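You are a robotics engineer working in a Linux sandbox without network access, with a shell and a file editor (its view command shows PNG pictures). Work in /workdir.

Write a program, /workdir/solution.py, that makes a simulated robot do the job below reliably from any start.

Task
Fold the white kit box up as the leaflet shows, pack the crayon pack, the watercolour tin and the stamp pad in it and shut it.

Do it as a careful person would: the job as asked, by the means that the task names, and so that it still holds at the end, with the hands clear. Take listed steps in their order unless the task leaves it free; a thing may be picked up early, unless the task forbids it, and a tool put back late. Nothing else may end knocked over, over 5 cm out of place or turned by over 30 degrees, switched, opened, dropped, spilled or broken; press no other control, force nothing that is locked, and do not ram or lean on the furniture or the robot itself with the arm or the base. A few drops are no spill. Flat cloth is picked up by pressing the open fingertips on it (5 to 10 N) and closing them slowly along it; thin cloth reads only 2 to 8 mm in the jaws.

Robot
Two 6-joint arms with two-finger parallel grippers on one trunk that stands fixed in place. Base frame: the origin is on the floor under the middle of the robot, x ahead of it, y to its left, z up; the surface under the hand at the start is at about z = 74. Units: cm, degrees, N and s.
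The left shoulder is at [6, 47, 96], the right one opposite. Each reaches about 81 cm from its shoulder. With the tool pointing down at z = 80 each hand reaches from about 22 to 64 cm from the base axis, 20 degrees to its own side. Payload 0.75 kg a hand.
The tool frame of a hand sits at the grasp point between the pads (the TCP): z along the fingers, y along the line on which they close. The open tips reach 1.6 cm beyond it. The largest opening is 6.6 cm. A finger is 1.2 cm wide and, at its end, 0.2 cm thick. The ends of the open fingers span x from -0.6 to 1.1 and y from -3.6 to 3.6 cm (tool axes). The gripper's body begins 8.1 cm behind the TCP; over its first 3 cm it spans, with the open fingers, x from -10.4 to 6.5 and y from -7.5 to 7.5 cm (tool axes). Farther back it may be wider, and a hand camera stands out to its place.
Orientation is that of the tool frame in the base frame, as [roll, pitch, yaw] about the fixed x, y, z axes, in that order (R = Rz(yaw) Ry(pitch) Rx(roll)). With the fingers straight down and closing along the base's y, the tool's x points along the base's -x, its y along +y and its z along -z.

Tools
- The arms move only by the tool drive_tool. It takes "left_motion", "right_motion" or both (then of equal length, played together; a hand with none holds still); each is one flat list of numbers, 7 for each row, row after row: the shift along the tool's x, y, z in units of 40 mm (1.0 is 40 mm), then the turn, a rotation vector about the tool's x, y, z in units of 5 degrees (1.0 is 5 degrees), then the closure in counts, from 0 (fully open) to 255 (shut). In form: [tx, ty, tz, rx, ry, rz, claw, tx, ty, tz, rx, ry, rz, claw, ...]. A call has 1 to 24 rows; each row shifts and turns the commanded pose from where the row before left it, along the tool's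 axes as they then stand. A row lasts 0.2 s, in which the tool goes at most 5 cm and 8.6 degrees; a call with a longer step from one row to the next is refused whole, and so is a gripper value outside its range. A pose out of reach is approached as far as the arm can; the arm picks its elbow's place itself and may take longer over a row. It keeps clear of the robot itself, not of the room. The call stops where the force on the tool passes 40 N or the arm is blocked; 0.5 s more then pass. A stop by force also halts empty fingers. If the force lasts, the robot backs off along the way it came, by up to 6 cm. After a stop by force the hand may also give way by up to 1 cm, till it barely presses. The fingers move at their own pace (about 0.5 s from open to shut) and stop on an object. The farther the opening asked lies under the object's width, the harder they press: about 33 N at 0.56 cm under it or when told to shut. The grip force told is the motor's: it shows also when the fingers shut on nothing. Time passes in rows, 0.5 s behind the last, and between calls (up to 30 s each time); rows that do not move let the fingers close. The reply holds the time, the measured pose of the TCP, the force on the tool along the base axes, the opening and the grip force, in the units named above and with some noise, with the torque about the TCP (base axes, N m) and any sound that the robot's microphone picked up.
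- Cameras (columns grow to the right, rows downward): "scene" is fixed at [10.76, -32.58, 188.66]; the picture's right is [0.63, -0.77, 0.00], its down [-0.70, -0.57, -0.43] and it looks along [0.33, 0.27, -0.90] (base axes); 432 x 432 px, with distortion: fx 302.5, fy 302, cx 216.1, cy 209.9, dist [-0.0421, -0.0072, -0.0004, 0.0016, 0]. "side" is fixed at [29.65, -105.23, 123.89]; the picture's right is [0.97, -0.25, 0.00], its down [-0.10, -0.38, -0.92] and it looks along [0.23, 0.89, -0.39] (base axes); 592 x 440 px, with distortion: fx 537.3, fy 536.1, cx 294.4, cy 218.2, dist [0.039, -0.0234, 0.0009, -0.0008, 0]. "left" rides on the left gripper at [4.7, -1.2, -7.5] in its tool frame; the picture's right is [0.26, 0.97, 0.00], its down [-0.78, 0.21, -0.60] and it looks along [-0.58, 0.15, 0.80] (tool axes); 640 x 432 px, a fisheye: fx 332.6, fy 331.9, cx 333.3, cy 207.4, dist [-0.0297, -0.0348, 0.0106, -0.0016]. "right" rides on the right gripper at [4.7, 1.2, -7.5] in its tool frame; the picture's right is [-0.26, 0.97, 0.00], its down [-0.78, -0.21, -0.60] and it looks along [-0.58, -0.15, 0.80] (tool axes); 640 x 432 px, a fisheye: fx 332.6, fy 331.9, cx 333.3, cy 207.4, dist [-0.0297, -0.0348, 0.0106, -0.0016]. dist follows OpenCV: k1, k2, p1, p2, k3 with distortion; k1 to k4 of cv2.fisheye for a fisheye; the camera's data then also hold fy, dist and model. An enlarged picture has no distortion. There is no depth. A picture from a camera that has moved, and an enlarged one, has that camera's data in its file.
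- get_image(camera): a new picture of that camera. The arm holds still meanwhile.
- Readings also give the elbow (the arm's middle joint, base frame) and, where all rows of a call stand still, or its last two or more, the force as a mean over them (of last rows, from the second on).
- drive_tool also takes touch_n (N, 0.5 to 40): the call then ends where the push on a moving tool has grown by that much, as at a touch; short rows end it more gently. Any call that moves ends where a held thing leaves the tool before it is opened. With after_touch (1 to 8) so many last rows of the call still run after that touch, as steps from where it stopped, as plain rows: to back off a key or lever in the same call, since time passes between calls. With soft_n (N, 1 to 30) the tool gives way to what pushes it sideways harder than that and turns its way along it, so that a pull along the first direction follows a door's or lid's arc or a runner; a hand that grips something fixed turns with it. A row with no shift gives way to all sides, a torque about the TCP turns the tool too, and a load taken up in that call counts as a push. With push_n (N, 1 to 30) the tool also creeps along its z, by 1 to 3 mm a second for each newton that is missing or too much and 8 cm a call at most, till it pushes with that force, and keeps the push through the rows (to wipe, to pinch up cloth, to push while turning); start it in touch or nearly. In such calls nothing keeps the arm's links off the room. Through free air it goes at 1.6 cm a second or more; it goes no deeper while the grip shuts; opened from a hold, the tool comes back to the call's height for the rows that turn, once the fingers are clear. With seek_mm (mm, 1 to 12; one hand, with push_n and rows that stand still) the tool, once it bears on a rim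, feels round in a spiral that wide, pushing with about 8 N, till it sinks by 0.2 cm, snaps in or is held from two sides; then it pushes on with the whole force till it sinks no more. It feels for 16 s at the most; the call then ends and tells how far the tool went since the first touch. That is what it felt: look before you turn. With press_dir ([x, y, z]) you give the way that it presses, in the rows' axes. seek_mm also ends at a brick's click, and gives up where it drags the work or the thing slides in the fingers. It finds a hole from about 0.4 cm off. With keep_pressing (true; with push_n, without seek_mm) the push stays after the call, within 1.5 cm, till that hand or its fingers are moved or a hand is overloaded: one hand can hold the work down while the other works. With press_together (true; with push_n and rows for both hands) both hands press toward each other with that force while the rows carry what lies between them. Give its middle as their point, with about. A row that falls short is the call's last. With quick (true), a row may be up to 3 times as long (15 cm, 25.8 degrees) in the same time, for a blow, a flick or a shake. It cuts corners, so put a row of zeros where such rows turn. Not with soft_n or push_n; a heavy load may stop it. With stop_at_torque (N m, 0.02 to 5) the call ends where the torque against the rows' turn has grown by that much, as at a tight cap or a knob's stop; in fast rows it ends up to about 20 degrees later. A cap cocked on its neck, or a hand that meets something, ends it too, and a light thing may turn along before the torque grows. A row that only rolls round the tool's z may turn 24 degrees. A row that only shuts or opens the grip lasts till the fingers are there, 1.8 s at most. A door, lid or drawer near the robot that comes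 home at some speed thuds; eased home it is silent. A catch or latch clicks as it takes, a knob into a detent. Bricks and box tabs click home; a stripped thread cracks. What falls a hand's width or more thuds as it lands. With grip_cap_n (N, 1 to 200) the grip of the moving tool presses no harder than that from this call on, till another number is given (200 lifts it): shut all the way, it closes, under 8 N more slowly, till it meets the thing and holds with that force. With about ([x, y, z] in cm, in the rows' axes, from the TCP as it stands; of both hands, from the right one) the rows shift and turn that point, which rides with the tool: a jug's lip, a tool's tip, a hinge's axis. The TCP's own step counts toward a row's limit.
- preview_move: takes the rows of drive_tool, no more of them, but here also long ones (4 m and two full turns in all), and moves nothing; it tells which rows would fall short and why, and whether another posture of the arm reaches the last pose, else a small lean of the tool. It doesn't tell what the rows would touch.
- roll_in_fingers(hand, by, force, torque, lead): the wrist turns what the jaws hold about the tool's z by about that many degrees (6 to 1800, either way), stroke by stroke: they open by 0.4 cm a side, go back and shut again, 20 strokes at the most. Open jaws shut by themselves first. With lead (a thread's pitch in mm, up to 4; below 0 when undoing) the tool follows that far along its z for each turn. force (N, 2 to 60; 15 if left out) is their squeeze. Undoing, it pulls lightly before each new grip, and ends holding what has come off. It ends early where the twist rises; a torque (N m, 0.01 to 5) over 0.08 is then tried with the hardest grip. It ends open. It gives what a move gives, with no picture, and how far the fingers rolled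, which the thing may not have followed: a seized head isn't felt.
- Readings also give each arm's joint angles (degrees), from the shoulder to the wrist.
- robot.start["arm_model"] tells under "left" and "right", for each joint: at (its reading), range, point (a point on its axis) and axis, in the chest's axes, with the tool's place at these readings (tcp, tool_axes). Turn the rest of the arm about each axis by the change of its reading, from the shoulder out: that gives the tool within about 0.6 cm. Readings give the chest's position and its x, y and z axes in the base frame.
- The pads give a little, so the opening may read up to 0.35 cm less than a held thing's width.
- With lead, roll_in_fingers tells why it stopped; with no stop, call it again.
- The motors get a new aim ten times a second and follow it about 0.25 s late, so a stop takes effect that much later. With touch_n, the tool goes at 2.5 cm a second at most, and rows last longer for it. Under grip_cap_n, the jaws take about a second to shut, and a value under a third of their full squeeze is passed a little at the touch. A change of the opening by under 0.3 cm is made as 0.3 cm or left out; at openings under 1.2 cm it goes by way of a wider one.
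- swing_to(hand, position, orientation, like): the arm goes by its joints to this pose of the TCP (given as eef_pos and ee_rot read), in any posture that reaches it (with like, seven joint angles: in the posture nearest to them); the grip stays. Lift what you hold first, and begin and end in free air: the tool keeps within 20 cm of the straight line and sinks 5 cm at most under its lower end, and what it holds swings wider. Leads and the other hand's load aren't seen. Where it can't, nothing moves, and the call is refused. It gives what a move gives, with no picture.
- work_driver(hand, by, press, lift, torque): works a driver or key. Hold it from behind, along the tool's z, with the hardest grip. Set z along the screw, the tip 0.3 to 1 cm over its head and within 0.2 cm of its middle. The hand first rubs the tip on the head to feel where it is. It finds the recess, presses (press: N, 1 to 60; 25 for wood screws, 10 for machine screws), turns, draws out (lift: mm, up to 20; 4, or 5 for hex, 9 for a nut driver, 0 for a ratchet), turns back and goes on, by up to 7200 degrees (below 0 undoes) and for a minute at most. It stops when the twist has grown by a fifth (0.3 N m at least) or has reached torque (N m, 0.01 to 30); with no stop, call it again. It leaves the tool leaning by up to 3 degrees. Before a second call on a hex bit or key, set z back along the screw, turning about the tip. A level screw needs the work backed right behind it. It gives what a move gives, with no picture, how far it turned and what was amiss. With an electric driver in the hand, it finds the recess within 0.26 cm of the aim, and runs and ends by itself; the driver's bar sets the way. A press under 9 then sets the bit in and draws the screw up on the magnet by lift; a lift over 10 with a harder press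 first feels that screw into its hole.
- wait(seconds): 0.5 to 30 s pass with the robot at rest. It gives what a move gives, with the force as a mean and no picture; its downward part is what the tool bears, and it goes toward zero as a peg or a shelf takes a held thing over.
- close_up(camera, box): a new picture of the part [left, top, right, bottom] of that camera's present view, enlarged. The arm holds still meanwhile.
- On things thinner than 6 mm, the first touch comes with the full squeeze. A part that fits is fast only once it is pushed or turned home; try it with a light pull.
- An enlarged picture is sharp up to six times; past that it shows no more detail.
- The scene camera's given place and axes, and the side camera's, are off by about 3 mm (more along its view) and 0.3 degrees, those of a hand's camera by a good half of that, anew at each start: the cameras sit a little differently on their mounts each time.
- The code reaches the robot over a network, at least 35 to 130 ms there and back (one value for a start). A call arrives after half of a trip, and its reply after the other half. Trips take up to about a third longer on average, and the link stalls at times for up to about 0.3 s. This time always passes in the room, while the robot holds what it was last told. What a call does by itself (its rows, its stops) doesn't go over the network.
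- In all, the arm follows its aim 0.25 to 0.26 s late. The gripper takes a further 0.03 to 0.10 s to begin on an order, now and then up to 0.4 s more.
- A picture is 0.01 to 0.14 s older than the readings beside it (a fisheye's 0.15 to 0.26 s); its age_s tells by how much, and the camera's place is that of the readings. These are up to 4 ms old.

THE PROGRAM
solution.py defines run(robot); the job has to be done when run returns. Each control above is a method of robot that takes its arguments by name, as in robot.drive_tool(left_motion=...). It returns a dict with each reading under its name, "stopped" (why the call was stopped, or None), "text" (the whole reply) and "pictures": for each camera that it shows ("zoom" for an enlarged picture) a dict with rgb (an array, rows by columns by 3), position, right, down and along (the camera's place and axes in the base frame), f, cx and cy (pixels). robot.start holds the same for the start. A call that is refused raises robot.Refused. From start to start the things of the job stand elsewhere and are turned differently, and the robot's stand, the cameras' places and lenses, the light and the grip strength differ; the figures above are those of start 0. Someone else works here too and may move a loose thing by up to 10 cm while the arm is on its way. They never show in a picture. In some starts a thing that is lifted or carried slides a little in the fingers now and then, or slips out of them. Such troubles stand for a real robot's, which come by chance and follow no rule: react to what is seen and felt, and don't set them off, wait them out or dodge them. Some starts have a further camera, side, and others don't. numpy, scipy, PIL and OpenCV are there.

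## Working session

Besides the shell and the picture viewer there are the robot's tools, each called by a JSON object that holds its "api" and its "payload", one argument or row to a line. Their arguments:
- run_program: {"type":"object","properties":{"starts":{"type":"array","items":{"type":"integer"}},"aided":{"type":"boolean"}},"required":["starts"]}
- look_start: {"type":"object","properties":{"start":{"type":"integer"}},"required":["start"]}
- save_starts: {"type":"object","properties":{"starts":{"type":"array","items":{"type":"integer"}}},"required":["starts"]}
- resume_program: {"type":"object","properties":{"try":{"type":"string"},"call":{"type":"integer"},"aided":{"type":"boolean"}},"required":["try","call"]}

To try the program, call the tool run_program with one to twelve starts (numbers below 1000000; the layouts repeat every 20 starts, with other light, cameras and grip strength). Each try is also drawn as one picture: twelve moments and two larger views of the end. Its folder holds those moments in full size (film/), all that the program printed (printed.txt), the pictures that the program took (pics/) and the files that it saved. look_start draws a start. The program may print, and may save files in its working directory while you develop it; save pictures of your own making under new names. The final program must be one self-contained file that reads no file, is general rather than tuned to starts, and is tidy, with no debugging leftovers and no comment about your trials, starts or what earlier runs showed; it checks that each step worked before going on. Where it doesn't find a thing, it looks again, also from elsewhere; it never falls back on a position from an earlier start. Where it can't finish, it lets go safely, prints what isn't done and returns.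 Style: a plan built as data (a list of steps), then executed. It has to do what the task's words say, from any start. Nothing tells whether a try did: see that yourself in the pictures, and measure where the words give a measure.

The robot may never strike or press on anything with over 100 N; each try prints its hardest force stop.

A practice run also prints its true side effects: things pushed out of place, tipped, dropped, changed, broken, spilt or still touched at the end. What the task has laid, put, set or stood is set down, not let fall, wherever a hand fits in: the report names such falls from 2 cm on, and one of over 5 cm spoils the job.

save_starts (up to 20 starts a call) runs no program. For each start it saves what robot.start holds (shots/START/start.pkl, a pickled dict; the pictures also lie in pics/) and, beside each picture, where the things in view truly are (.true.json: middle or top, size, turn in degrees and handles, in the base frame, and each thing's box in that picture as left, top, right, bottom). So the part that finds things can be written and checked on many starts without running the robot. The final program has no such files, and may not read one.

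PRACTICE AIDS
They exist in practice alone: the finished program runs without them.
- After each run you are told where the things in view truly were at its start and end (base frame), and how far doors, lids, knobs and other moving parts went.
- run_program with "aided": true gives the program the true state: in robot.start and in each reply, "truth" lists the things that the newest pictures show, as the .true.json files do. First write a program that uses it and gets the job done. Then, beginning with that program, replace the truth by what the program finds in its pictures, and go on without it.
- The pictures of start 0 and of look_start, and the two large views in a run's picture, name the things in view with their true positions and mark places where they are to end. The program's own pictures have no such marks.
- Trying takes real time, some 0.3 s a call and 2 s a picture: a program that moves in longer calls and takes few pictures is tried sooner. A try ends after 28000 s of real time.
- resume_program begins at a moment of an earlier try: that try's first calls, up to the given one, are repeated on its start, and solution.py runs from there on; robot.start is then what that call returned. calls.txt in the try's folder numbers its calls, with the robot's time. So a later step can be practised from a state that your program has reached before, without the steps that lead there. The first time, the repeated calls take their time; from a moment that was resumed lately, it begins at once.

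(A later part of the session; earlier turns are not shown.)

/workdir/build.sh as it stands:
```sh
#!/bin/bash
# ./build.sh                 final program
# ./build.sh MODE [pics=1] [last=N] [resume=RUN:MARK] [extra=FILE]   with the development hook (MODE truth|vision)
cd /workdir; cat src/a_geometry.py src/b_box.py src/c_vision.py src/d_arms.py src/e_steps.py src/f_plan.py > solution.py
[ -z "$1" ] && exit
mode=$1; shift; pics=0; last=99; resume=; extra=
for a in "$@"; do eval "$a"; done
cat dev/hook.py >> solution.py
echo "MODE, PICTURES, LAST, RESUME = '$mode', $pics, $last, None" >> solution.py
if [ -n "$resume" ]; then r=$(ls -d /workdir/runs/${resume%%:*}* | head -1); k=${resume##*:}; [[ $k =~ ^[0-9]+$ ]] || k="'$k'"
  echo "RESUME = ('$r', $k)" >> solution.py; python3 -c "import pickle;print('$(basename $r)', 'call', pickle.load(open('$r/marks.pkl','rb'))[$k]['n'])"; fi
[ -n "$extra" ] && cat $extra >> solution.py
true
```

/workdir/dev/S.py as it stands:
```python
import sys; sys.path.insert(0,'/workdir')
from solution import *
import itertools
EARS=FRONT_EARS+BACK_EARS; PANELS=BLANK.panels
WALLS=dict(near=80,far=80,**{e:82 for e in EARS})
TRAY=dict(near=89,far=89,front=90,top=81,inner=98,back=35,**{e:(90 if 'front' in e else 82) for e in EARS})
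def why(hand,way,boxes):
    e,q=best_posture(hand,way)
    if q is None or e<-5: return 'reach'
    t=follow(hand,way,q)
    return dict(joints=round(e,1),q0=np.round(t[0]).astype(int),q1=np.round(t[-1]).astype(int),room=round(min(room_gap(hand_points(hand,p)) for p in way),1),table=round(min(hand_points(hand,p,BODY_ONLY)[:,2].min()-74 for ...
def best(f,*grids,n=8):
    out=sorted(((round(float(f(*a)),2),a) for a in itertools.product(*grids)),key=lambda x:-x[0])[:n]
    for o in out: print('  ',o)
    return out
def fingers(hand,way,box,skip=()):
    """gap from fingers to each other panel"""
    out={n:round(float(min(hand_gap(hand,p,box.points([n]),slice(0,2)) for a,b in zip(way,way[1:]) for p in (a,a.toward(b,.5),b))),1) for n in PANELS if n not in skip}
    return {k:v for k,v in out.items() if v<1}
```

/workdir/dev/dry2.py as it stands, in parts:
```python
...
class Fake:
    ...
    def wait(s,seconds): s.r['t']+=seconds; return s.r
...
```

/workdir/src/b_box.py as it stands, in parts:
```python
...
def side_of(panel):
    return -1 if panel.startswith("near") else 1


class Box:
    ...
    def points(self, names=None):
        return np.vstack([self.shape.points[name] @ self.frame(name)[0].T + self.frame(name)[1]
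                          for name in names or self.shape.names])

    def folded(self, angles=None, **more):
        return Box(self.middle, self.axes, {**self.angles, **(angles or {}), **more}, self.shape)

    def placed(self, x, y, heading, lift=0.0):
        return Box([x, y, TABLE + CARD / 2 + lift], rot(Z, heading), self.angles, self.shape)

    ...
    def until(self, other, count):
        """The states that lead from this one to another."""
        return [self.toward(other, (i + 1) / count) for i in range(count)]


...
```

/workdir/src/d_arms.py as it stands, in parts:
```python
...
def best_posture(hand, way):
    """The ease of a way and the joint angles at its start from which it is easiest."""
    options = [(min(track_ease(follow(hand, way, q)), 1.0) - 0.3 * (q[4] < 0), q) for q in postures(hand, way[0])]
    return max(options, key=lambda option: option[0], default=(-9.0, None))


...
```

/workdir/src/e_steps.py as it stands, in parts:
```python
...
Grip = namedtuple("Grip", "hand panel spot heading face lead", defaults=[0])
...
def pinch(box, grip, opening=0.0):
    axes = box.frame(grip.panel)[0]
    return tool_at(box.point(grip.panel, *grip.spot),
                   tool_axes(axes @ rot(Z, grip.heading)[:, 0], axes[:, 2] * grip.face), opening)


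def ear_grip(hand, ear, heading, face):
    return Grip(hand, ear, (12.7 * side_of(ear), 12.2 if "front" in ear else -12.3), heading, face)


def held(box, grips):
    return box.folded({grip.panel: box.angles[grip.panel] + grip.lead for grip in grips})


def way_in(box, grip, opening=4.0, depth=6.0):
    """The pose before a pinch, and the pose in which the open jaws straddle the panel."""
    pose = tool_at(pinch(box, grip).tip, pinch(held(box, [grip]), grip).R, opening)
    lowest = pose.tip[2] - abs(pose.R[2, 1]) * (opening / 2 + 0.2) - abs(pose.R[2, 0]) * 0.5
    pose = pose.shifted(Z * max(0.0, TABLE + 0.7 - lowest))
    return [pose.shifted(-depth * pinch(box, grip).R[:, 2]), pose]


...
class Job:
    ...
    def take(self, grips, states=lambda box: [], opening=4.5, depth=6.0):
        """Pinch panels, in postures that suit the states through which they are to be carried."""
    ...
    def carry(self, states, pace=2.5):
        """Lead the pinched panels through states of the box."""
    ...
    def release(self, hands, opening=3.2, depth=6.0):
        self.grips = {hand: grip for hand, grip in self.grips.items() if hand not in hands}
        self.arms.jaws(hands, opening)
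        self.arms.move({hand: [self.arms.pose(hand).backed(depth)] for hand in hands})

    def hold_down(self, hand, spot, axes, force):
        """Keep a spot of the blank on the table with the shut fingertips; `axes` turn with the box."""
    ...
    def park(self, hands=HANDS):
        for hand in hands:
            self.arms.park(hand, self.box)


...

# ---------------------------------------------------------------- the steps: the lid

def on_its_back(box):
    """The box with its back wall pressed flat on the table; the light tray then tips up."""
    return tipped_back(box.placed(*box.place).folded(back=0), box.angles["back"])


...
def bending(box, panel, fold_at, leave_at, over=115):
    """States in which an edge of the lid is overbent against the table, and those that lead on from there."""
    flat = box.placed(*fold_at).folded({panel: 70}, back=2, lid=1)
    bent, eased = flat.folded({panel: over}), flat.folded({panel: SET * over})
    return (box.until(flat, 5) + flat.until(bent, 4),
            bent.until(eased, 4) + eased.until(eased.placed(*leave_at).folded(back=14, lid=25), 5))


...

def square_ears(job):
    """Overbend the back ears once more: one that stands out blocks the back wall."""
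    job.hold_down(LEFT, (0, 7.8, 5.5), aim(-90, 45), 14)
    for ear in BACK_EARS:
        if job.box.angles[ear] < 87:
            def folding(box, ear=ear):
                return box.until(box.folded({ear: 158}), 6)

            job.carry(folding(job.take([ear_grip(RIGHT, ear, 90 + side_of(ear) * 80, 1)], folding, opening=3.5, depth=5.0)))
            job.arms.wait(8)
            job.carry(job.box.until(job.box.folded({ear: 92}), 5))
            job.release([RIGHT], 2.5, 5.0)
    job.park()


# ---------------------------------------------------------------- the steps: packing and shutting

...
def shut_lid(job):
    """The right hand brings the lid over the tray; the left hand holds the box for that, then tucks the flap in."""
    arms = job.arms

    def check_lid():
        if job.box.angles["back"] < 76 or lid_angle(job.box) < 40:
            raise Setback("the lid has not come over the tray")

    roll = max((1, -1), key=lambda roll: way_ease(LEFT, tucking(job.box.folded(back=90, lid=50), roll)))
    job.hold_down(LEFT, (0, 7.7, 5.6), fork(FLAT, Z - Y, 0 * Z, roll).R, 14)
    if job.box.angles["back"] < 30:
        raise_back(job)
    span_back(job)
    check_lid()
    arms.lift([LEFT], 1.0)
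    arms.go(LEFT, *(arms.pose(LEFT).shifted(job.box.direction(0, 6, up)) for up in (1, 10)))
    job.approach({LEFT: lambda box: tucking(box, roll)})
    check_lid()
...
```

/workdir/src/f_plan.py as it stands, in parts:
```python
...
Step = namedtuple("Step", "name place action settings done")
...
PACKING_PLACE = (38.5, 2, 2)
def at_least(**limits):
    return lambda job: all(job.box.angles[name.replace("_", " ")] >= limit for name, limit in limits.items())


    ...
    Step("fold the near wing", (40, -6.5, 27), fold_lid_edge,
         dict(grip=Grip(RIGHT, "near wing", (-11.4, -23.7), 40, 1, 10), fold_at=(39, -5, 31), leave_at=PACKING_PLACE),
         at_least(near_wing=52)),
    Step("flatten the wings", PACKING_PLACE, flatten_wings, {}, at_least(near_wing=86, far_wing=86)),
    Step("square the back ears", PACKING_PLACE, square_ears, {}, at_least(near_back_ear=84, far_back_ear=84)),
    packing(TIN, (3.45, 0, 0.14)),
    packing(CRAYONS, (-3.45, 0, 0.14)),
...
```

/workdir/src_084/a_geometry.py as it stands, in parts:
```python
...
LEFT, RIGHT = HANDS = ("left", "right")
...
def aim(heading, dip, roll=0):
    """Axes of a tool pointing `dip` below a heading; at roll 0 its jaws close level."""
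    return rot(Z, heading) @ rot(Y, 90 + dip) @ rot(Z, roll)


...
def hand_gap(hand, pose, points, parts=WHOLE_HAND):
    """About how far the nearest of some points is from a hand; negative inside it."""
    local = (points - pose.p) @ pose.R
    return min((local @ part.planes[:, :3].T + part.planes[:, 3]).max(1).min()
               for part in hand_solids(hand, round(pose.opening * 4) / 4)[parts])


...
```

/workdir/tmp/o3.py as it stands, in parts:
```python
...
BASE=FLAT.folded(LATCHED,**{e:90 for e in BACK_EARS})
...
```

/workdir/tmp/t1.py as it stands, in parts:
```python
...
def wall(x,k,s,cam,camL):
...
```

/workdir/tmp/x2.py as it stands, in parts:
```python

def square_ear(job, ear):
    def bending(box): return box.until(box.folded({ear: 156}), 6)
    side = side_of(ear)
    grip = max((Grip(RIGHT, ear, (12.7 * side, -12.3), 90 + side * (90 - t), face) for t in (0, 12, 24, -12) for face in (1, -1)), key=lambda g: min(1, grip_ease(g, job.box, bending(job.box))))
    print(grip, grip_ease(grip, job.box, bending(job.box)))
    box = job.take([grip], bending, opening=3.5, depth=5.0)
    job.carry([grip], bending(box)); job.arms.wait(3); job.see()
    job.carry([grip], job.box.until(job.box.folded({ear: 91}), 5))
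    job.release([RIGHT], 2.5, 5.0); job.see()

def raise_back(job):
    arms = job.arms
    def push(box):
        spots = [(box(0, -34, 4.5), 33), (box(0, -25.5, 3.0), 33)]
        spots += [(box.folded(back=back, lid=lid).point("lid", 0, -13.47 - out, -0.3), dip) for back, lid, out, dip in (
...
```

```bash
cd /workdir; cat > tmp/o10.py <<'E'
import sys; sys.path.insert(0,'tmp')
from o3 import *
for v,hd in ((-23.7,40),(-23.7,35),(-23.7,30),(-23.7,25),(-22,40),(-22,32),(-21,35)):
  g=Grip(RIGHT,'near wing',(-11.4,v),hd,1,10)
  box=BASE.placed(40,-6.5,27).folded({'far wing':62,'flap':60},back=24,lid=31); h=held(box,[g]); a,bb=bending(h,g.panel,(39,-5,31),(38.5,2,2))
  way=way_in(box,g)+[pinch(s,g) for s in a+bb]; B=[box,box]+a+bb
  print(v,hd,round(best_posture(RIGHT,way)[0],2),min((round(float(hand_gap(RIGHT,p,b.points([n]),slice(k,k+1))),1),i,n,k) for i,(p,b) in enumerate(zip(way,B)) for n in PANELS for k in range(2,6)))
E
python3 tmp/o10.py
```

```text
-23.7 40 0.73 (0.1, 10, 'flap', 2)
-23.7 35 0.64 (0.2, 10, 'flap', 2)
-23.7 30 0.71 (0.2, 10, 'flap', 2)
-23.7 25 0.43 (0.8, 10, 'flap', 2)
-22 40 0.62 (0.1, 10, 'flap', 2)
-22 32 0.62 (1.1, 10, 'flap', 2)
-21 35 0.52 (1.3, 10, 'flap', 2)
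```

```bash
cd /workdir; python3 - <<'E'
p='src/f_plan.py'; s=open(p).read()
s=s.replace('(-11.4, -23.7), 40, 1, 10)','(-11.4, -22.2), 31, 1, 10)')
s=s.replace('''    Step("square the back ears", PACKING_PLACE, square_ears, {}, at_least(near_back_ear=84, far_back_ear=84)),
''','''    Step("square the near back ear", (40, 1, -3), square_ear, dict(ear="near back ear"), at_least(near_back_ear=84)),
    Step("square the far back ear", (38, -3, -18), square_ear, dict(ear="far back ear"), at_least(far_back_ear=84)),
''')
open(p,'w').write(s)
p='src/e_steps.py'; s=open(p).read()
a=s.index('def square_ears'); b=s.index('# ---------------------------------------------------------------- the steps: packing')
s=s[:a]+'''def square_ear(job, ear):
    """Overbend a back ear once more: one that stands out blocks the back wall."""
    def folding(box):
        return box.until(box.folded({ear: 158}), 6)

    job.hold_down(LEFT, RIDGE, aim(-90, 45), 14)
    job.carry(folding(job.take([ear_grip(RIGHT, ear, 90 + side_of(ear) * 80, 1)], folding, opening=3.5, depth=5.0)))
    job.arms.wait(8)
    job.carry(job.box.until(job.box.folded({ear: 92}), 5))
    job.release([RIGHT], 2.5, 5.0)
    job.park()


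'''+s[b:]
s=s.replace("job.hold_down(LEFT, (0, 7.7, 5.6), fork","job.hold_down(LEFT, RIDGE, fork")
s=s.replace('''# ---------------------------------------------------------------- the steps: the lid

''','''# ---------------------------------------------------------------- the steps: the lid

RIDGE = (0, 7.7, 5.6)  # the middle of the front wall's top


''')
open(p,'w').write(s)
E
./build.sh vision; for j in 0 4 7; do echo JIT $j; JIT=$j python3 dev/dry2.py $((j+8)) | sed -n '/raise the lid/,$p' | grep -v -e '->' | awk '/^==/{h=$0;next}{if(h){print h;h=""};print}' | cut -c1-110; done; ./build.sh vision pics=1; df -h /workdir | tail -1; du -sh runs
```

```text
JIT 0
== flatten the wings
  CHOICE flatten_wings 7  -0.09 first -1.7
== square the near back ear
  CLOSE ['carry', 'square_ear'] {'arms': -0.5}
  CLOSE ['carry', 'square_ear'] {'arms': -0.5}
== shut the lid
END [38.5  2.  74.1] th 2 up [0. 0.] front=90 top=82 inner=97 back=88 lid=93 flap=87 near=89 NFE=90 NBE=92 NW=

JIT 4
== flatten the wings
  CHOICE flatten_wings 10  0.67 first -1.57
== square the near back ear
  CLOSE ['carry', 'square_ear'] {'arms': -0.5}
  CLOSE ['carry', 'square_ear'] {'arms': -0.5}
== shut the lid
END [39.4  0.8 74.1] th -2 up [0. 0.] front=90 top=82 inner=97 back=83 lid=90 flap=96 near=89 NFE=90 NBE=92 NW

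JIT 7
== flatten the wings
  CHOICE flatten_wings 7  0.52 first -1.51
== square the near back ear
  CLOSE ['carry', 'square_ear'] {'arms': -0.5}
  CLOSE ['carry', 'square_ear'] {'arms': -0.5}
== shut the lid
END [38.8  2.6 74.1] th -0 up [0. 0.] front=90 top=82 inner=97 back=86 lid=97 flap=93 near=89 NFE=90 NBE=92 NW

/dev/vda        252G  7.2G   75G   9% /
5.5G	runs
```

{"api": "run_program", "payload": {
  "starts": [8,9,10,11,12,13,14,15,16,17,18,19],
  "aided": true
}}

```text
start 8: the program ran to its end; ended at 878 s after 648 calls; force stops 0; side effects: none; picture: runs/087_start8/film.png
truly, at the start (base frame, cm): white kit box middle [39.3, -1.2, 74.1], turned -168.0 degrees; crayon pack middle [38.9, 32.7, 75.4], turned -89.0 degrees; white kit box inside top [39.3, -1.4, 74.3], turned -168.0 degrees; watercolour tin middle [48.1, 32.4, 75.4], turned -94.0 degrees; stamp pad middle [57.3, 32.1, 75.5], turned -88.0 degrees; white kit box right side middle [27.5, -3.7, 74.1], turned to 0.0 degrees (shut 90.0, open 0.0); white kit box right front ear middle [25.3, 6.9, 74.1], turned to -0.0 degrees (shut 90.0, open 0.0); white kit box front wall middle [37.1, 9.4, 74.1], turned to -0.0 degrees (shut 90.0, open 0.0); white kit box wall top middle [36.5, 12.3, 74.1], turned to -0.0 degrees (shut 90.0, open 0.0); white kit box right back ear middle [29.7, -14.2, 74.1], turned to 0.0 degrees (shut 90.0, open 0.0); white kit box inner wall middle [35.8, 15.2, 74.1], turned to -0.0 degrees (shut 90.0, open 0.0); white kit box back wall middle [41.5, -11.8, 74.1], turned to -0.0 degrees (shut 90.0, open 0.0); white kit box left side middle [51.1, 1.3, 74.1], turned to 0.0 degrees (shut 90.0, open 0.0); white kit box left front ear middle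 [48.9, 11.8, 74.1], turned to -0.0 degrees (shut 90.0, open 0.0); white kit box right lid wing middle [32.9, -24.5, 74.1], turned to 0.0 degrees (shut 90.0, open 0.0); white kit box left back ear middle [53.3, -9.3, 74.1], turned to 0.0 degrees (shut 90.0, open 0.0)
truly, at the end (base frame, cm): white kit box middle [35.7, -4.8, 74.1], turned -174.0 degrees; crayon pack middle [38.9, 32.7, 75.4], turned -89.0 degrees; white kit box inside top [35.8, -5.0, 74.3], turned -174.0 degrees; watercolour tin middle [48.1, 32.4, 75.4], turned -94.0 degrees; stamp pad middle [57.3, 32.1, 75.5], turned -88.0 degrees; white kit box lid flap middle [39.0, -34.0, 82.5], turned to 0.6 degrees (shut 90.0, open 0.0); white kit box right lid wing middle [27.1, -26.4, 79.1], turned to 0.6 degrees (shut 90.0, open 0.0); white kit box lid middle [38.0, -24.9, 78.9], turned to -1.2 degrees (shut 90.0, open 0.0); white kit box inner wall middle [34.6, 5.6, 80.9], turned to 72.6 degrees (shut 90.0, open 0.0); white kit box wall top middle [34.4, 6.9, 78.5], turned to 3.5 degrees (shut 90.0, open 0.0); goods board middle [48.1, 32.4, 74.3], turned -92.0 degrees; white kit box front wall middle [34.7, 5.0, 76.2], turned to 49.8 degrees (shut 90.0, open 0.0); white kit box left lid wing middle [49.0, -24.0, 79.1], turned to 0.8 degrees (shut 90.0, open 0.0); white kit box right back ear middle [29.7, -13.3, 77.3], turned to 91.2 degrees (shut 90.0, open 0.0); white kit box right front ear middle [27.9, 2.4, 77.3], turned to 86.8 degrees (shut 90.0, open 0.0); white kit box left front ear middle [41.8, 3.9, 77.3], turned to 86.8 degrees (shut 90.0, open 0.0)
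truly, parts that move: white kit box right side turns from 90 (shut) to 0 (open) degrees: 0 at the start, 0 to 134.8 on the way, 79.7 at the end; white kit box right front ear turns from 90 (shut) to 0 (open) degrees: -0 at the start, -0.7 to 146.8 on the way, 86.8 at the end; white kit box front wall turns from 90 (shut) to 0 (open) degrees: -0 at the start, -1.6 to 88.4 on the way, 49.8 at the end; white kit box wall top turns from 90 (shut) to 0 (open) degrees: -0 at the start, -1.5 to 14.4 on the way, 3.5 at the end; white kit box right back ear turns from 90 (shut) to 0 (open) degrees: 0 at the start, -0.8 to 157.2 on the way, 91.2 at the end; white kit box inner wall turns from 90 (shut) to 0 (open) degrees: -0 at the start, -0 to 126.3 on the way, 72.6 at the end; white kit box back wall turns from 90 (shut) to 0 (open) degrees: -0 at the start, -1.4 to 83.4 on the way, 19.1 at the end; white kit box left side turns from 90 (shut) to 0 (open) degrees: 0 at the start, 0 to 135.9 on the way, 79.9 at the end

start 9: the program ran to its end; ended at 897 s after 710 calls; force stops 0; side effects: none; picture: runs/087_start9/film.png
truly, at the start (base frame, cm): white kit box middle [44.3, -3.9, 74.1], turned 152.0 degrees; crayon pack middle [41.2, 30.6, 75.4], turned -85.0 degrees; white kit box inside top [44.2, -4.0, 74.3], turned 152.0 degrees; watercolour tin middle [50.4, 31.0, 75.4], turned -90.0 degrees; stamp pad middle [59.6, 31.4, 75.5], turned -84.0 degrees; white kit box right back ear middle [28.6, -7.6, 74.1], turned to 0.0 degrees (shut 90.0, open 0.0); white kit box right side middle [33.7, 1.9, 74.1], turned to 0.0 degrees (shut 90.0, open 0.0); white kit box back wall middle [39.1, -13.4, 74.1], turned to -0.0 degrees (shut 90.0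, open 0.0); white kit box right lid wing middle [24.4, -17.5, 74.1], turned to 0.0 degrees (shut 90.0, open 0.0); white kit box right front ear middle [38.8, 11.3, 74.1], turned to -0.0 degrees (shut 90.0, open 0.0); white kit box lid middle [34.2, -22.5, 74.1], turned to 0.0 degrees (shut 90.0, open 0.0); white kit box front wall middle [49.4, 5.7, 74.1], turned to -0.0 degrees (shut 90.0, open 0.0); goods board middle [50.4, 31.0, 74.3], turned -88.0 degrees; white kit box wall top middle [50.8, 8.3, 74.1], turned to -0.0 degrees (shut 90.0, open 0.0); white kit box left back ear middle [49.7, -19.1, 74.1], turned to 0.0 degrees (shut 90.0, open 0.0); white kit box left side middle [54.9, -9.6, 74.1], turned to 0.0 degrees (shut 90.0, open 0.0)
truly, at the end (base frame, cm): white kit box middle [34.1, -3.3, 74.1], turned -172.0 degrees; crayon pack middle [41.2, 30.6, 75.4], turned -85.0 degrees; white kit box inside top [34.2, -3.5, 74.3], turned -172.0 degrees; watercolour tin middle [50.4, 31.0, 75.4], turned -90.0 degrees; stamp pad middle [59.6, 31.4, 75.5], turned -84.0 degrees; white kit box lid flap middle [38.3, -33.2, 80.2], turned to 0.1 degrees (shut 90.0, open 0.0); white kit box right lid wing middle [26.1, -25.5, 77.8], turned to 0.8 degrees (shut 90.0, open 0.0); white kit box inner wall middle [32.7, 7.2, 80.8], turned to 72.7 degrees (shut 90.0, open 0.0); white kit box wall top middle [32.5, 8.5, 78.4], turned to 3.6 degrees (shut 90.0, open 0.0); white kit box lid middle [37.0, -23.7, 77.7], turned to -2.3 degrees (shut 90.0, open 0.0); goods board middle [50.4, 31.0, 74.3], turned -88.0 degrees; white kit box front wall middle [32.8, 6.5, 76.2], turned to 48.8 degrees (shut 90.0, open 0.0); white kit box left front ear middle [39.9, 5.5, 77.2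], turned to 88.0 degrees (shut 90.0, open 0.0); white kit box right front ear middle [26.1, 3.6, 77.3], turned to 87.3 degrees (shut 90.0, open 0.0); white kit box left lid wing middle [47.9, -22.5, 77.8], turned to 0.3 degrees (shut 90.0, open 0.0); white kit box right back ear middle [28.3, -11.9, 77.3], turned to 91.1 degrees (shut 90.0, open 0.0)
truly, parts that move: white kit box right back ear turns from 90 (shut) to 0 (open) degrees: 0 at the start, -5.6 to 156.6 on the way, 91.1 at the end; white kit box right side turns from 90 (shut) to 0 (open) degrees: 0 at the start, 0 to 138.3 on the way, 79.2 at the end; white kit box back wall turns from 90 (shut) to 0 (open) degrees: -0 at the start, -1.3 to 82.6 on the way, 18.4 at the end; white kit box right lid wing turns from 90 (shut) to 0 (open) degrees: 0 at the start, 0 to 1.3 on the way, 0.8 at the end; white kit box right front ear turns from 90 (shut) to 0 (open) degrees: -0 at the start, -5.4 to 147.9 on the way, 87.3 at the end; white kit box lid turns from 90 (shut) to 0 (open) degrees: 0 at the start, -3 to 4.2 on the way, -2.3 at the end; white kit box front wall turns from 90 (shut) to 0 (open) degrees: -0 at the start, -1.5 to 86.8 on the way, 48.8 at the end; white kit box wall top turns from 90 (shut) to 0 (open) degrees: -0 at the start, -1.3 to 14.3 on the way, 3.6 at the end

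start 10: the program ran to its end; ended at 856 s after 677 calls; force stops 0; side effects: none; picture: runs/087_start10/film.png
truly, at the start (base frame, cm): white kit box middle [44.8, -3.3, 74.1], turned 151.0 degrees; crayon pack middle [32.3, 32.9, 75.4], turned -85.0 degrees; white kit box inside top [44.8, -3.4, 74.3], turned 151.0 degrees; watercolour tin middle [41.5, 33.2, 75.4], turned -90.0 degrees; stamp pad middle [50.7, 33.6, 75.5], turned -84.0 degrees; white kit box right back ear middle [29.1, -6.8, 74.1], turned to 0.0 degrees (shut 90.0, open 0.0); white kit box right side middle [34.3, 2.6, 74.1], turned to 0.0 degrees (shut 90.0, open 0.0); white kit box right lid wing middle [24.8, -16.7, 74.1], turned to 0.0 degrees (shut 90.0, open 0.0); white kit box back wall middle [39.6, -12.8, 74.1], turned to -0.0 degrees (shut 90.0, open 0.0); white kit box right front ear middle [39.6, 12.0, 74.1], turned to -0.0 degrees (shut 90.0, open 0.0); goods board middle [41.5, 33.2, 74.3], turned -88.0 degrees; white kit box lid middle [34.5, -21.7, 74.1], turned to 0.0 degrees (shut 90.0, open 0.0); white kit box front wall middle [50.1, 6.2, 74.1], turned to -0.0 degrees (shut 90.0, open 0.0); white kit box wall top middle [51.6, 8.8, 74.1], turned to -0.0 degrees (shut 90.0, open 0.0); white kit box left back ear middle [50.1, -18.6, 74.1], turned to 0.0 degrees (shut 90.0, open 0.0); white kit box inner wall middle [53.0, 11.3, 74.1], turned to -0.0 degrees (shut 90.0, open 0.0)
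truly, at the end (base frame, cm): white kit box middle [34.2, -4.9, 74.1], turned -171.0 degrees; crayon pack middle [32.3, 32.9, 75.4], turned -85.0 degrees; white kit box inside top [34.2, -5.0, 74.3], turned -171.0 degrees; watercolour tin middle [41.5, 33.2, 75.4], turned -90.0 degrees; stamp pad middle [50.7, 33.6, 75.5], turned -84.0 degrees; white kit box lid flap middle [39.0, -34.7, 79.8], turned to 0.1 degrees (shut 90.0, open 0.0); white kit box right lid wing middle [26.7, -27.3, 77.6], turned to 0.7 degrees (shut 90.0, open 0.0); goods board middle [41.5, 33.2, 74.3], turned -88.0 degrees; white kit box lid middle [37.5, -25.3, 77.5], turned to -2.8 degrees (shut 90.0, open 0.0); white kit box inner wall middle [32.6, 5.4, 81.0], turned to 70.2 degrees (shut 90.0, open 0.0); white kit box wall top middle [32.4, 6.7, 78.5], turned to 4.1 degrees (shut 90.0, open 0.0); white kit box front wall middle [32.7, 4.9, 76.2], turned to 50.7 degrees (shut 90.0, open 0.0); white kit box right back ear middle [28.6, -13.6, 77.3], turned to 91.1 degrees (shut 90.0, open 0.0); white kit box left front ear middle [39.8, 4.2, 77.3], turned to 86.5 degrees (shut 90.0, open 0.0); white kit box left lid wing middle [48.4, -23.9, 77.6], turned to 0.6 degrees (shut 90.0, open 0.0); white kit box right front ear middle [26.1, 2.0, 77.3], turned to 85.7 degrees (shut 90.0, open 0.0)
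truly, parts that move: white kit box right back ear turns from 90 (shut) to 0 (open) degrees: 0 at the start, -2 to 156.5 on the way, 91.1 at the end; white kit box right side turns from 90 (shut) to 0 (open) degrees: 0 at the start, 0 to 135.9 on the way, 80.3 at the end; white kit box right lid wing turns from 90 (shut) to 0 (open) degrees: 0 at the start, 0 to 1.4 on the way, 0.7 at the end; white kit box back wall turns from 90 (shut) to 0 (open) degrees: -0 at the start, -1.2 to 83.6 on the way, 19.2 at the end; white kit box right front ear turns from 90 (shut) to 0 (open) degrees: -0 at the start, -1.9 to 145.3 on the way, 85.7 at the end; white kit box lid turns from 90 (shut) to 0 (open) degrees: 0 at the start, -3.1 to 6.4 on the way, -2.8 at the end; white kit box front wall turns from 90 (shut) to 0 (open) degrees: -0 at the start, -1.7 to 90.8 on the way, 50.7 at the end; white kit box wall top turns from 90 (shut) to 0 (open) degrees: -0 at the start, -1 to 14.6 on the way, 4.1 at the end

start 11: the program ran to its end; ended at 848 s after 669 calls; force stops 0; side effects: none; picture: runs/087_start11/film.png
truly, at the start (base frame, cm): white kit box middle [38.8, -0.7, 74.1], turned -179.0 degrees; crayon pack middle [33.9, 36.8, 75.4], turned -106.0 degrees; white kit box inside top [38.8, -0.9, 74.3], turned -179.0 degrees; watercolour tin middle [42.6, 33.8, 75.4], turned -111.0 degrees; stamp pad middle [51.3, 30.9, 75.5], turned -105.0 degrees; white kit box right side middle [26.8, -0.9, 74.1], turned to -0.0 degrees (shut 90.0, open 0.0); white kit box right back ear middle [27.0, -11.7, 74.1], turned to 0.0 degrees (shut 90.0, open 0.0); white kit box right front ear middle [26.6, 9.8, 74.1], turned to -0.0 degrees (shut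 90.0, open 0.0); white kit box back wall middle [39.0, -11.5, 74.1], turned to -0.0 degrees (shut 90.0, open 0.0); goods board middle [42.6, 33.8, 74.3], turned -109.0 degrees; white kit box front wall middle [38.6, 10.1, 74.1], turned to -0.0 degrees (shut 90.0, open 0.0); white kit box wall top middle [38.6, 13.1, 74.1], turned to -0.0 degrees (shut 90.0, open 0.0); white kit box right lid wing middle [28.2, -22.4, 74.1], turned to 0.0 degrees (shut 90.0, open 0.0); white kit box inner wall middle [38.5, 16.0, 74.1], turned to -0.0 degrees (shut 90.0, open 0.0); white kit box lid middle [39.2, -21.8, 74.1], turned to -0.0 degrees (shut 90.0, open 0.0); white kit box left side middle [50.9, -0.5, 74.1], turned to 0.0 degrees (shut 90.0, open 0.0)
truly, at the end (base frame, cm): white kit box middle [33.8, -5.0, 74.1], turned -164.0 degrees; crayon pack middle [33.9, 36.8, 75.4], turned -106.0 degrees; white kit box inside top [33.9, -5.2, 74.3], turned -164.0 degrees; watercolour tin middle [42.6, 33.8, 75.4], turned -111.0 degrees; stamp pad middle [51.3, 30.9, 75.5], turned -105.0 degrees; white kit box right lid wing middle [28.8, -28.1, 78.0], turned to 0.7 degrees (shut 90.0, open 0.0); white kit box lid flap middle [41.9, -34.0, 80.6], turned to 0.4 degrees (shut 90.0, open 0.0); goods board middle [42.6, 33.8, 74.3], turned -109.0 degrees; white kit box lid middle [39.3, -24.8, 77.9], turned to -2.2 degrees (shut 90.0, open 0.0); white kit box inner wall middle [30.9, 5.5, 80.7], turned to 72.4 degrees (shut 90.0, open 0.0); white kit box wall top middle [30.6, 6.7, 78.2], turned to 4.3 degrees (shut 90.0, open 0.0); white kit box right back ear middle [29.0, -14.4, 77.4], turned to 90.4 degrees (shut 90.0, open 0.0); white kit box front wall middle [31.2, 4.7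, 76.0], turned to 45.3 degrees (shut 90.0, open 0.0); white kit box left front ear middle [38.4, 4.5, 77.3], turned to 86.8 degrees (shut 90.0, open 0.0); white kit box back wall middle [36.7, -15.3, 75.0], turned to 18.0 degrees (shut 90.0, open 0.0); white kit box right front ear middle [24.7, 1.0, 77.4], turned to 82.2 degrees (shut 90.0, open 0.0)
truly, parts that move: white kit box right side turns from 90 (shut) to 0 (open) degrees: -0 at the start, -0 to 135.8 on the way, 76.7 at the end; white kit box right back ear turns from 90 (shut) to 0 (open) degrees: 0 at the start, -1.8 to 157.3 on the way, 90.4 at the end; white kit box right front ear turns from 90 (shut) to 0 (open) degrees: -0 at the start, -1.8 to 147.2 on the way, 82.2 at the end; white kit box back wall turns from 90 (shut) to 0 (open) degrees: -0 at the start, -1.4 to 82.7 on the way, 18 at the end; white kit box front wall turns from 90 (shut) to 0 (open) degrees: -0 at the start, -1.4 to 86.7 on the way, 45.3 at the end; white kit box wall top turns from 90 (shut) to 0 (open) degrees: -0 at the start, -0.9 to 15.1 on the way, 4.3 at the end; white kit box right lid wing turns from 90 (shut) to 0 (open) degrees: 0 at the start, 0 to 1.4 on the way, 0.7 at the end; white kit box inner wall turns from 90 (shut) to 0 (open) degrees: -0 at the start, -0 to 126.2 on the way, 72.4 at the end
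solution.py:1988: UserWarning: Optimal rotation is not uniquely or poorly defined for the given sets of vectors.
  R = Rotation.align_vectors(B - B.mean(0), A - A.mean(0))[0].as_matrix()

start 12: the program ran to its end; ended at 854 s after 649 calls; force stops 0; side effects: none; picture: runs/087_start12/film.png
truly, at the start (base frame, cm): white kit box middle [37.9, -1.3, 74.1], turned 174.0 degrees; crayon pack middle [34.8, 30.7, 75.4], turned -74.0 degrees; white kit box inside top [37.9, -1.5, 74.3], turned 174.0 degrees; watercolour tin middle [43.7, 32.9, 75.4], turned -79.0 degrees; stamp pad middle [52.7, 35.0, 75.5], turned -73.0 degrees; goods board middle [43.7, 32.9, 74.3], turned -77.0 degrees; white kit box right side middle [25.9, 0.0, 74.1], turned to -0.0 degrees (shut 90.0, open 0.0); white kit box right front ear middle [27.1, 10.6, 74.1], turned to -0.0 degrees (shut 90.0, open 0.0); white kit box right back ear middle [24.8, -10.7, 74.1], turned to 0.0 degrees (shut 90.0, open 0.0); white kit box front wall middle [39.0, 9.4, 74.1], turned to -0.0 degrees (shut 90.0, open 0.0); white kit box back wall middle [36.8, -12.1, 74.1], turned to -0.0 degrees (shut 90.0, open 0.0); white kit box inner wall middle [39.7, 15.3, 74.1], turned to -0.0 degrees (shut 90.0, open 0.0); white kit box wall top middle [39.4, 12.4, 74.1], turned to -0.0 degrees (shut 90.0, open 0.0); white kit box left side middle [49.9, -2.6, 74.1], turned to 0.0 degrees (shut 90.0, open 0.0); white kit box right lid wing middle [24.7, -21.5, 74.1], turned to 0.0 degrees (shut 90.0, open 0.0); white kit box left front ear middle [51.0, 8.1, 74.1], turned to -0.0 degrees (shut 90.0, open 0.0)
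truly, at the end (base frame, cm): white kit box middle [38.7, -4.6, 74.1], turned -173.0 degrees; crayon pack middle [34.8, 30.7, 75.4], turned -74.0 degrees; white kit box inside top [38.7, -4.8, 74.3], turned -173.0 degrees; watercolour tin middle [43.7, 32.9, 75.4], turned -79.0 degrees; stamp pad middle [52.7, 35.0, 75.5], turned -73.0 degrees; white kit box lid flap middle [42.1, -33.5, 83.1], turned to 0.7 degrees (shut 90.0, open 0.0); white kit box right lid wing middle [30.1, -26.1, 79.4], turned to 0.7 degrees (shut 90.0, open 0.0); goods board middle [43.7, 32.9, 74.3], turned -77.0 degrees; white kit box lid middle [41.0, -24.6, 79.3], turned to -0.2 degrees (shut 90.0, open 0.0); white kit box inner wall middle [37.5, 5.7, 80.8], turned to 77.5 degrees (shut 90.0, open 0.0); white kit box wall top middle [37.3, 7.1, 78.5], turned to 0.7 degrees (shut 90.0, open 0.0); white kit box front wall middle [37.5, 5.2, 76.2], turned to 49.5 degrees (shut 90.0, open 0.0); white kit box right front ear middle [30.9, 2.5, 77.2], turned to 87.4 degrees (shut 90.0, open 0.0); white kit box right back ear middle [32.7, -13.2, 77.2], turned to 90.2 degrees (shut 90.0, open 0.0); white kit box left front ear middle [44.6, 4.1, 77.2], turned to 86.8 degrees (shut 90.0, open 0.0); white kit box left lid wing middle [52.0, -23.6, 79.4], turned to 0.9 degrees (shut 90.0, open 0.0)
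truly, parts that move: white kit box right side turns from 90 (shut) to 0 (open) degrees: -0 at the start, -0 to 136.8 on the way, 81.1 at the end; white kit box right front ear turns from 90 (shut) to 0 (open) degrees: -0 at the start, -3.1 to 147.6 on the way, 87.4 at the end; white kit box right back ear turns from 90 (shut) to 0 (open) degrees: 0 at the start, -3.2 to 157.4 on the way, 90.2 at the end; white kit box front wall turns from 90 (shut) to 0 (open) degrees: -0 at the start, -1.8 to 88.6 on the way, 49.5 at the end; white kit box back wall turns from 90 (shut) to 0 (open) degrees: -0 at the start, -1.5 to 82.3 on the way, 18 at the end; white kit box inner wall turns from 90 (shut) to 0 (open) degrees: -0 at the start, -0 to 134.6 on the way, 77.5 at the end; white kit box wall top turns from 90 (shut) to 0 (open) degrees: -0 at the start, -2.1 to 13.7 on the way, 0.7 at the end; white kit box left side turns from 90 (shut) to 0 (open) degrees: 0 at the start, -0.4 to 137.1 on the way, 81.2 at the end
solution.py:1988: UserWarning: Optimal rotation is not uniquely or poorly defined for the given sets of vectors.
  R = Rotation.align_vectors(B - B.mean(0), A - A.mean(0))[0].as_matrix()

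start 13: the program ran to its end; ended at 978 s after 779 calls; force stops 0; side effects: none; picture: runs/087_start13/film.png
truly, at the start (base frame, cm): white kit box middle [39.9, -0.3, 74.1], turned -152.0 degrees; crayon pack middle [37.3, 30.4, 75.4], turned -79.0 degrees; white kit box inside top [40.0, -0.5, 74.3], turned -152.0 degrees; watercolour tin middle [46.4, 31.6, 75.4], turned -84.0 degrees; stamp pad middle [55.5, 32.9, 75.5], turned -78.0 degrees; white kit box right side middle [29.2, -5.9, 74.1], turned to 0.0 degrees (shut 90.0, open 0.0); white kit box back wall middle [45.0, -9.9, 74.1], turned to -0.0 degrees (shut 90.0, open 0.0); white kit box front wall middle [34.8, 9.3, 74.1], turned to -0.0 degrees (shut 90.0, open 0.0); white kit box right back ear middle [34.3, -15.4, 74.1], turned to 0.0 degrees (shut 90.0, open 0.0); white kit box right front ear middle [24.2, 3.6, 74.1], turned to -0.0 degrees (shut 90.0, open 0.0); white kit box wall top middle [33.4, 11.9, 74.1], turned to -0.0 degrees (shut 90.0, open 0.0); white kit box left side middle [50.6, 5.3, 74.1], turned to 0.0 degrees (shut 90.0, open 0.0); white kit box inner wall middle [32.1, 14.5, 74.1], turned to -0.0 degrees (shut 90.0, open 0.0); white kit box left back ear middle [55.6, -4.2, 74.1], turned to 0.0 degrees (shut 90.0, open 0.0); white kit box left front ear middle [45.5, 14.8, 74.1], turned to -0.0 degrees (shut 90.0, open 0.0); white kit box lid middle [49.8, -19.0, 74.1], turned to -0.0 degrees (shut 90.0, open 0.0)
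truly, at the end (base frame, cm): white kit box middle [35.7, -5.3, 74.1], turned -163.0 degrees; crayon pack middle [37.3, 30.4, 75.4], turned -79.0 degrees; white kit box inside top [35.8, -5.5, 74.3], turned -163.0 degrees; watercolour tin middle [46.4, 31.6, 75.4], turned -84.0 degrees; stamp pad middle [55.5, 32.9, 75.5], turned -78.0 degrees; white kit box right lid wing middle [31.2, -28.5, 77.8], turned to 0.8 degrees (shut 90.0, open 0.0); white kit box lid flap middle [44.4, -34.2, 80.3], turned to 0.3 degrees (shut 90.0, open 0.0); goods board middle [46.4, 31.6, 74.3], turned -82.0 degrees; white kit box inner wall middle [32.7, 4.8, 80.8], turned to 72.7 degrees (shut 90.0, open 0.0); white kit box lid middle [41.6, -25.1, 77.7], turned to -2.5 degrees (shut 90.0, open 0.0); white kit box wall top middle [32.3, 6.0, 78.4], turned to 2.5 degrees (shut 90.0, open 0.0); white kit box right back ear middle [30.7, -14.9, 77.6], turned to 91.4 degrees (shut 90.0, open 0.0); white kit box front wall middle [32.9, 4.2, 76.2], turned to 48.9 degrees (shut 90.0, open 0.0); white kit box left front ear middle [40.1, 4.3, 77.3], turned to 87.5 degrees (shut 90.0, open 0.0); white kit box back wall middle [38.8, -15.6, 74.9], turned to 17.4 degrees (shut 90.0, open 0.0); white kit box right front ear middle [26.2, 0.2, 77.6], turned to 86.0 degrees (shut 90.0, open 0.0)
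truly, parts that move: white kit box right side turns from 90 (shut) to 0 (open) degrees: 0 at the start, 0 to 135.9 on the way, 70.8 at the end; white kit box back wall turns from 90 (shut) to 0 (open) degrees: -0 at the start, -1.2 to 80.9 on the way, 17.4 at the end; white kit box front wall turns from 90 (shut) to 0 (open) degrees: -0 at the start, -0.9 to 90.9 on the way, 48.9 at the end; white kit box right back ear turns from 90 (shut) to 0 (open) degrees: 0 at the start, -2 to 158 on the way, 91.4 at the end; white kit box right front ear turns from 90 (shut) to 0 (open) degrees: -0 at the start, -2 to 148.3 on the way, 86 at the end; white kit box wall top turns from 90 (shut) to 0 (open) degrees: -0 at the start, -1.6 to 14.4 on the way, 2.5 at the end; white kit box left side turns from 90 (shut) to 0 (open) degrees: 0 at the start, 0 to 135.8 on the way, 79.7 at the end; white kit box inner wall turns from 90 (shut) to 0 (open) degrees: -0 at the start, -0 to 123.6 on the way, 72.7 at the end

start 14: the program ran to its end; ended at 850 s after 669 calls; force stops 0; side effects: none; picture: runs/087_start14/film.png
truly, at the start (base frame, cm): white kit box middle [44.5, 0.6, 74.1], turned 174.0 degrees; crayon pack middle [33.6, 31.3, 75.4], turned -85.0 degrees; white kit box inside top [44.5, 0.4, 74.3], turned 174.0 degrees; watercolour tin middle [42.8, 31.6, 75.4], turned -90.0 degrees; stamp pad middle [52.0, 32.0, 75.5], turned -84.0 degrees; white kit box right back ear middle [31.3, -8.8, 74.1], turned to 0.0 degrees (shut 90.0, open 0.0); white kit box right side middle [32.5, 1.9, 74.1], turned to 0.0 degrees (shut 90.0, open 0.0); white kit box right lid wing middle [31.2, -19.6, 74.1], turned to 0.0 degrees (shut 90.0,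 open 0.0); white kit box back wall middle [43.3, -10.2, 74.1], turned to -0.0 degrees (shut 90.0, open 0.0); white kit box right front ear middle [33.7, 12.6, 74.1], turned to -0.0 degrees (shut 90.0, open 0.0); goods board middle [42.8, 31.6, 74.3], turned -88.0 degrees; white kit box lid middle [42.2, -20.4, 74.1], turned to -0.0 degrees (shut 90.0, open 0.0); white kit box front wall middle [45.7, 11.3, 74.1], turned to -0.0 degrees (shut 90.0, open 0.0); white kit box wall top middle [46.0, 14.3, 74.1], turned to -0.0 degrees (shut 90.0, open 0.0); white kit box inner wall middle [46.3, 17.2, 74.1], turned to -0.0 degrees (shut 90.0, open 0.0); white kit box left back ear middle [55.3, -11.4, 74.1], turned to 0.0 degrees (shut 90.0, open 0.0)
truly, at the end (base frame, cm): white kit box middle [31.2, -3.8, 74.1], turned -164.0 degrees; crayon pack middle [33.6, 31.3, 75.4], turned -85.0 degrees; white kit box inside top [31.3, -4.0, 74.3], turned -164.0 degrees; watercolour tin middle [42.8, 31.6, 75.4], turned -90.0 degrees; stamp pad middle [52.0, 32.0, 75.5], turned -84.0 degrees; white kit box lid flap middle [39.6, -32.8, 80.2], turned to 1.1 degrees (shut 90.0, open 0.0); white kit box right lid wing middle [26.5, -27.0, 77.8], turned to 0.7 degrees (shut 90.0, open 0.0); goods board middle [42.8, 31.6, 74.3], turned -88.0 degrees; white kit box inner wall middle [28.4, 6.0, 80.7], turned to 79.5 degrees (shut 90.0, open 0.0); white kit box wall top middle [27.9, 7.5, 78.5], turned to 3.5 degrees (shut 90.0, open 0.0); white kit box lid middle [36.9, -23.7, 77.7], turned to -2.5 degrees (shut 90.0, open 0.0); white kit box left front ear middle [35.7, 5.8, 77.2], turned to 87.1 degrees (shut 90.0, open 0.0); white kit box front wall middle [28.5, 5.7, 76.2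], turned to 49.8 degrees (shut 90.0, open 0.0); white kit box right back ear middle [26.6, -13.1, 77.3], turned to 92.4 degrees (shut 90.0, open 0.0); white kit box right front ear middle [22.3, 1.9, 77.3], turned to 86.7 degrees (shut 90.0, open 0.0); white kit box left lid wing middle [47.6, -20.9, 77.8], turned to 0.6 degrees (shut 90.0, open 0.0)
truly, parts that move: white kit box right back ear turns from 90 (shut) to 0 (open) degrees: 0 at the start, -3.6 to 158.9 on the way, 92.4 at the end; white kit box right side turns from 90 (shut) to 0 (open) degrees: 0 at the start, 0 to 137 on the way, 80 at the end; white kit box right lid wing turns from 90 (shut) to 0 (open) degrees: 0 at the start, 0 to 1.4 on the way, 0.7 at the end; white kit box back wall turns from 90 (shut) to 0 (open) degrees: -0 at the start, -1.3 to 83.3 on the way, 24.2 at the end; white kit box right front ear turns from 90 (shut) to 0 (open) degrees: -0 at the start, -3.4 to 146.9 on the way, 86.7 at the end; white kit box lid turns from 90 (shut) to 0 (open) degrees: -0 at the start, -3 to 3.4 on the way, -2.5 at the end; white kit box front wall turns from 90 (shut) to 0 (open) degrees: -0 at the start, -2.5 to 90 on the way, 49.8 at the end; white kit box wall top turns from 90 (shut) to 0 (open) degrees: -0 at the start, -1.6 to 14.2 on the way, 3.5 at the end

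start 15: the program ran to its end; ended at 780 s after 612 calls; force stops 0; side effects: none; picture: runs/087_start15/film.png
truly, at the start (base frame, cm): white kit box middle [39.2, -3.2, 74.1], turned -154.0 degrees; crayon pack middle [36.4, 36.6, 75.4], turned -92.0 degrees; white kit box inside top [39.2, -3.3, 74.3], turned -154.0 degrees; watercolour tin middle [45.6, 35.8, 75.4], turned -97.0 degrees; stamp pad middle [54.8, 35.0, 75.5], turned -91.0 degrees; white kit box right front ear middle [23.6, 1.3, 74.1], turned to -0.0 degrees (shut 90.0, open 0.0); white kit box front wall middle [34.5, 6.6, 74.1], turned to -0.0 degrees (shut 90.0, open 0.0); white kit box wall top middle [33.2, 9.2, 74.1], turned to -0.0 degrees (shut 90.0, open 0.0); white kit box right side middle [28.3, -8.4, 74.1], turned to 0.0 degrees (shut 90.0, open 0.0); white kit box inner wall middle [31.9, 11.9, 74.1], turned to -0.0 degrees (shut 90.0, open 0.0); white kit box right back ear middle [33.0, -18.1, 74.1], turned to 0.0 degrees (shut 90.0, open 0.0); white kit box left front ear middle [45.3, 11.7, 74.1], turned to -0.0 degrees (shut 90.0, open 0.0); white kit box back wall middle [43.9, -12.9, 74.1], turned to -0.0 degrees (shut 90.0, open 0.0); white kit box left side middle [50.0, 2.1, 74.1], turned to 0.0 degrees (shut 90.0, open 0.0); goods board middle [45.6, 35.8, 74.3], turned -95.0 degrees; white kit box left back ear middle [54.7, -7.6, 74.1], turned to 0.0 degrees (shut 90.0, open 0.0)
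truly, at the end (base frame, cm): white kit box middle [38.5, -0.4, 74.1], turned -170.0 degrees; crayon pack middle [36.4, 36.6, 75.4], turned -92.0 degrees; white kit box inside top [38.5, -0.6, 74.3], turned -170.0 degrees; watercolour tin middle [45.6, 35.8, 75.4], turned -97.0 degrees; stamp pad middle [54.8, 35.0, 75.5], turned -91.0 degrees; white kit box inner wall middle [36.7, 9.8, 81.0], turned to 69.6 degrees (shut 90.0, open 0.0); white kit box wall top middle [36.4, 11.1, 78.6], turned to 3.6 degrees (shut 90.0, open 0.0); white kit box lid flap middle [43.8, -30.0, 80.3], turned to 0.2 degrees (shut 90.0, open 0.0); white kit box right lid wing middle [31.4, -23.0, 77.9], turned to 0.9 degrees (shut 90.0, open 0.0); goods board middle [45.6, 35.8, 74.3], turned -95.0 degrees; white kit box front wall middle [36.8, 9.3, 76.2], turned to 51.2 degrees (shut 90.0, open 0.0); white kit box right front ear middle [30.2, 6.3, 77.3], turned to 85.9 degrees (shut 90.0, open 0.0); white kit box left front ear middle [43.9, 8.7, 77.2], turned to 86.2 degrees (shut 90.0, open 0.0); white kit box lid middle [42.2, -20.7, 77.7], turned to -2.2 degrees (shut 90.0, open 0.0); white kit box right back ear middle [33.0, -9.3, 77.3], turned to 90.4 degrees (shut 90.0, open 0.0); white kit box right side middle [28.8, -2.2, 76.8], turned to 79.9 degrees (shut 90.0, open 0.0)
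truly, parts that move: white kit box right front ear turns from 90 (shut) to 0 (open) degrees: -0 at the start, -1.3 to 145 on the way, 85.9 at the end; white kit box front wall turns from 90 (shut) to 0 (open) degrees: -0 at the start, -1.6 to 89.5 on the way, 51.2 at the end; white kit box wall top turns from 90 (shut) to 0 (open) degrees: -0 at the start, -1.7 to 13.9 on the way, 3.6 at the end; white kit box right side turns from 90 (shut) to 0 (open) degrees: 0 at the start, 0 to 134.7 on the way, 79.9 at the end; white kit box inner wall turns from 90 (shut) to 0 (open) degrees: -0 at the start, -0 to 117 on the way, 69.6 at the end; white kit box right back ear turns from 90 (shut) to 0 (open) degrees: 0 at the start, -0.9 to 156.5 on the way, 90.4 at the end; white kit box left front ear turns from 90 (shut) to 0 (open) degrees: -0 at the start, -2.6 to 146.7 on the way, 86.2 at the end; white kit box back wall turns from 90 (shut) to 0 (open) degrees: -0 at the start, -1.4 to 83 on the way, 17.3 at the end

start 16: the program ran to its end; ended at 847 s after 618 calls; force stops 0; side effects: none; picture: runs/087_start16/film.png
truly, at the start (base frame, cm): white kit box middle [43.1, -2.4, 74.1], turned 159.0 degrees; crayon pack middle [35.7, 37.0, 75.4], turned -110.0 degrees; white kit box inside top [43.0, -2.6, 74.3], turned 159.0 degrees; watercolour tin middle [44.1, 33.4, 75.4], turned -115.0 degrees; stamp pad middle [52.6, 29.7, 75.5], turned -109.0 degrees; goods board middle [44.1, 33.4, 74.3], turned -113.0 degrees; white kit box right side middle [31.8, 1.8, 74.1], turned to 0.0 degrees (shut 90.0, open 0.0); white kit box right back ear middle [28.0, -8.2, 74.1], turned to 0.0 degrees (shut 90.0, open 0.0); white kit box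 inner wall middle [49.0, 13.2, 74.1], turned to -0.0 degrees (shut 90.0, open 0.0); white kit box right front ear middle [35.6, 11.9, 74.1], turned to -0.0 degrees (shut 90.0, open 0.0); white kit box wall top middle [48.0, 10.5, 74.1], turned to -0.0 degrees (shut 90.0, open 0.0); white kit box back wall middle [39.3, -12.6, 74.1], turned to -0.0 degrees (shut 90.0, open 0.0); white kit box front wall middle [46.9, 7.7, 74.1], turned to -0.0 degrees (shut 90.0, open 0.0); white kit box right lid wing middle [25.2, -18.6, 74.1], turned to 0.0 degrees (shut 90.0, open 0.0); white kit box lid middle [35.6, -22.2, 74.1], turned to 0.0 degrees (shut 90.0, open 0.0); white kit box left side middle [54.4, -6.7, 74.1], turned to 0.0 degrees (shut 90.0, open 0.0)
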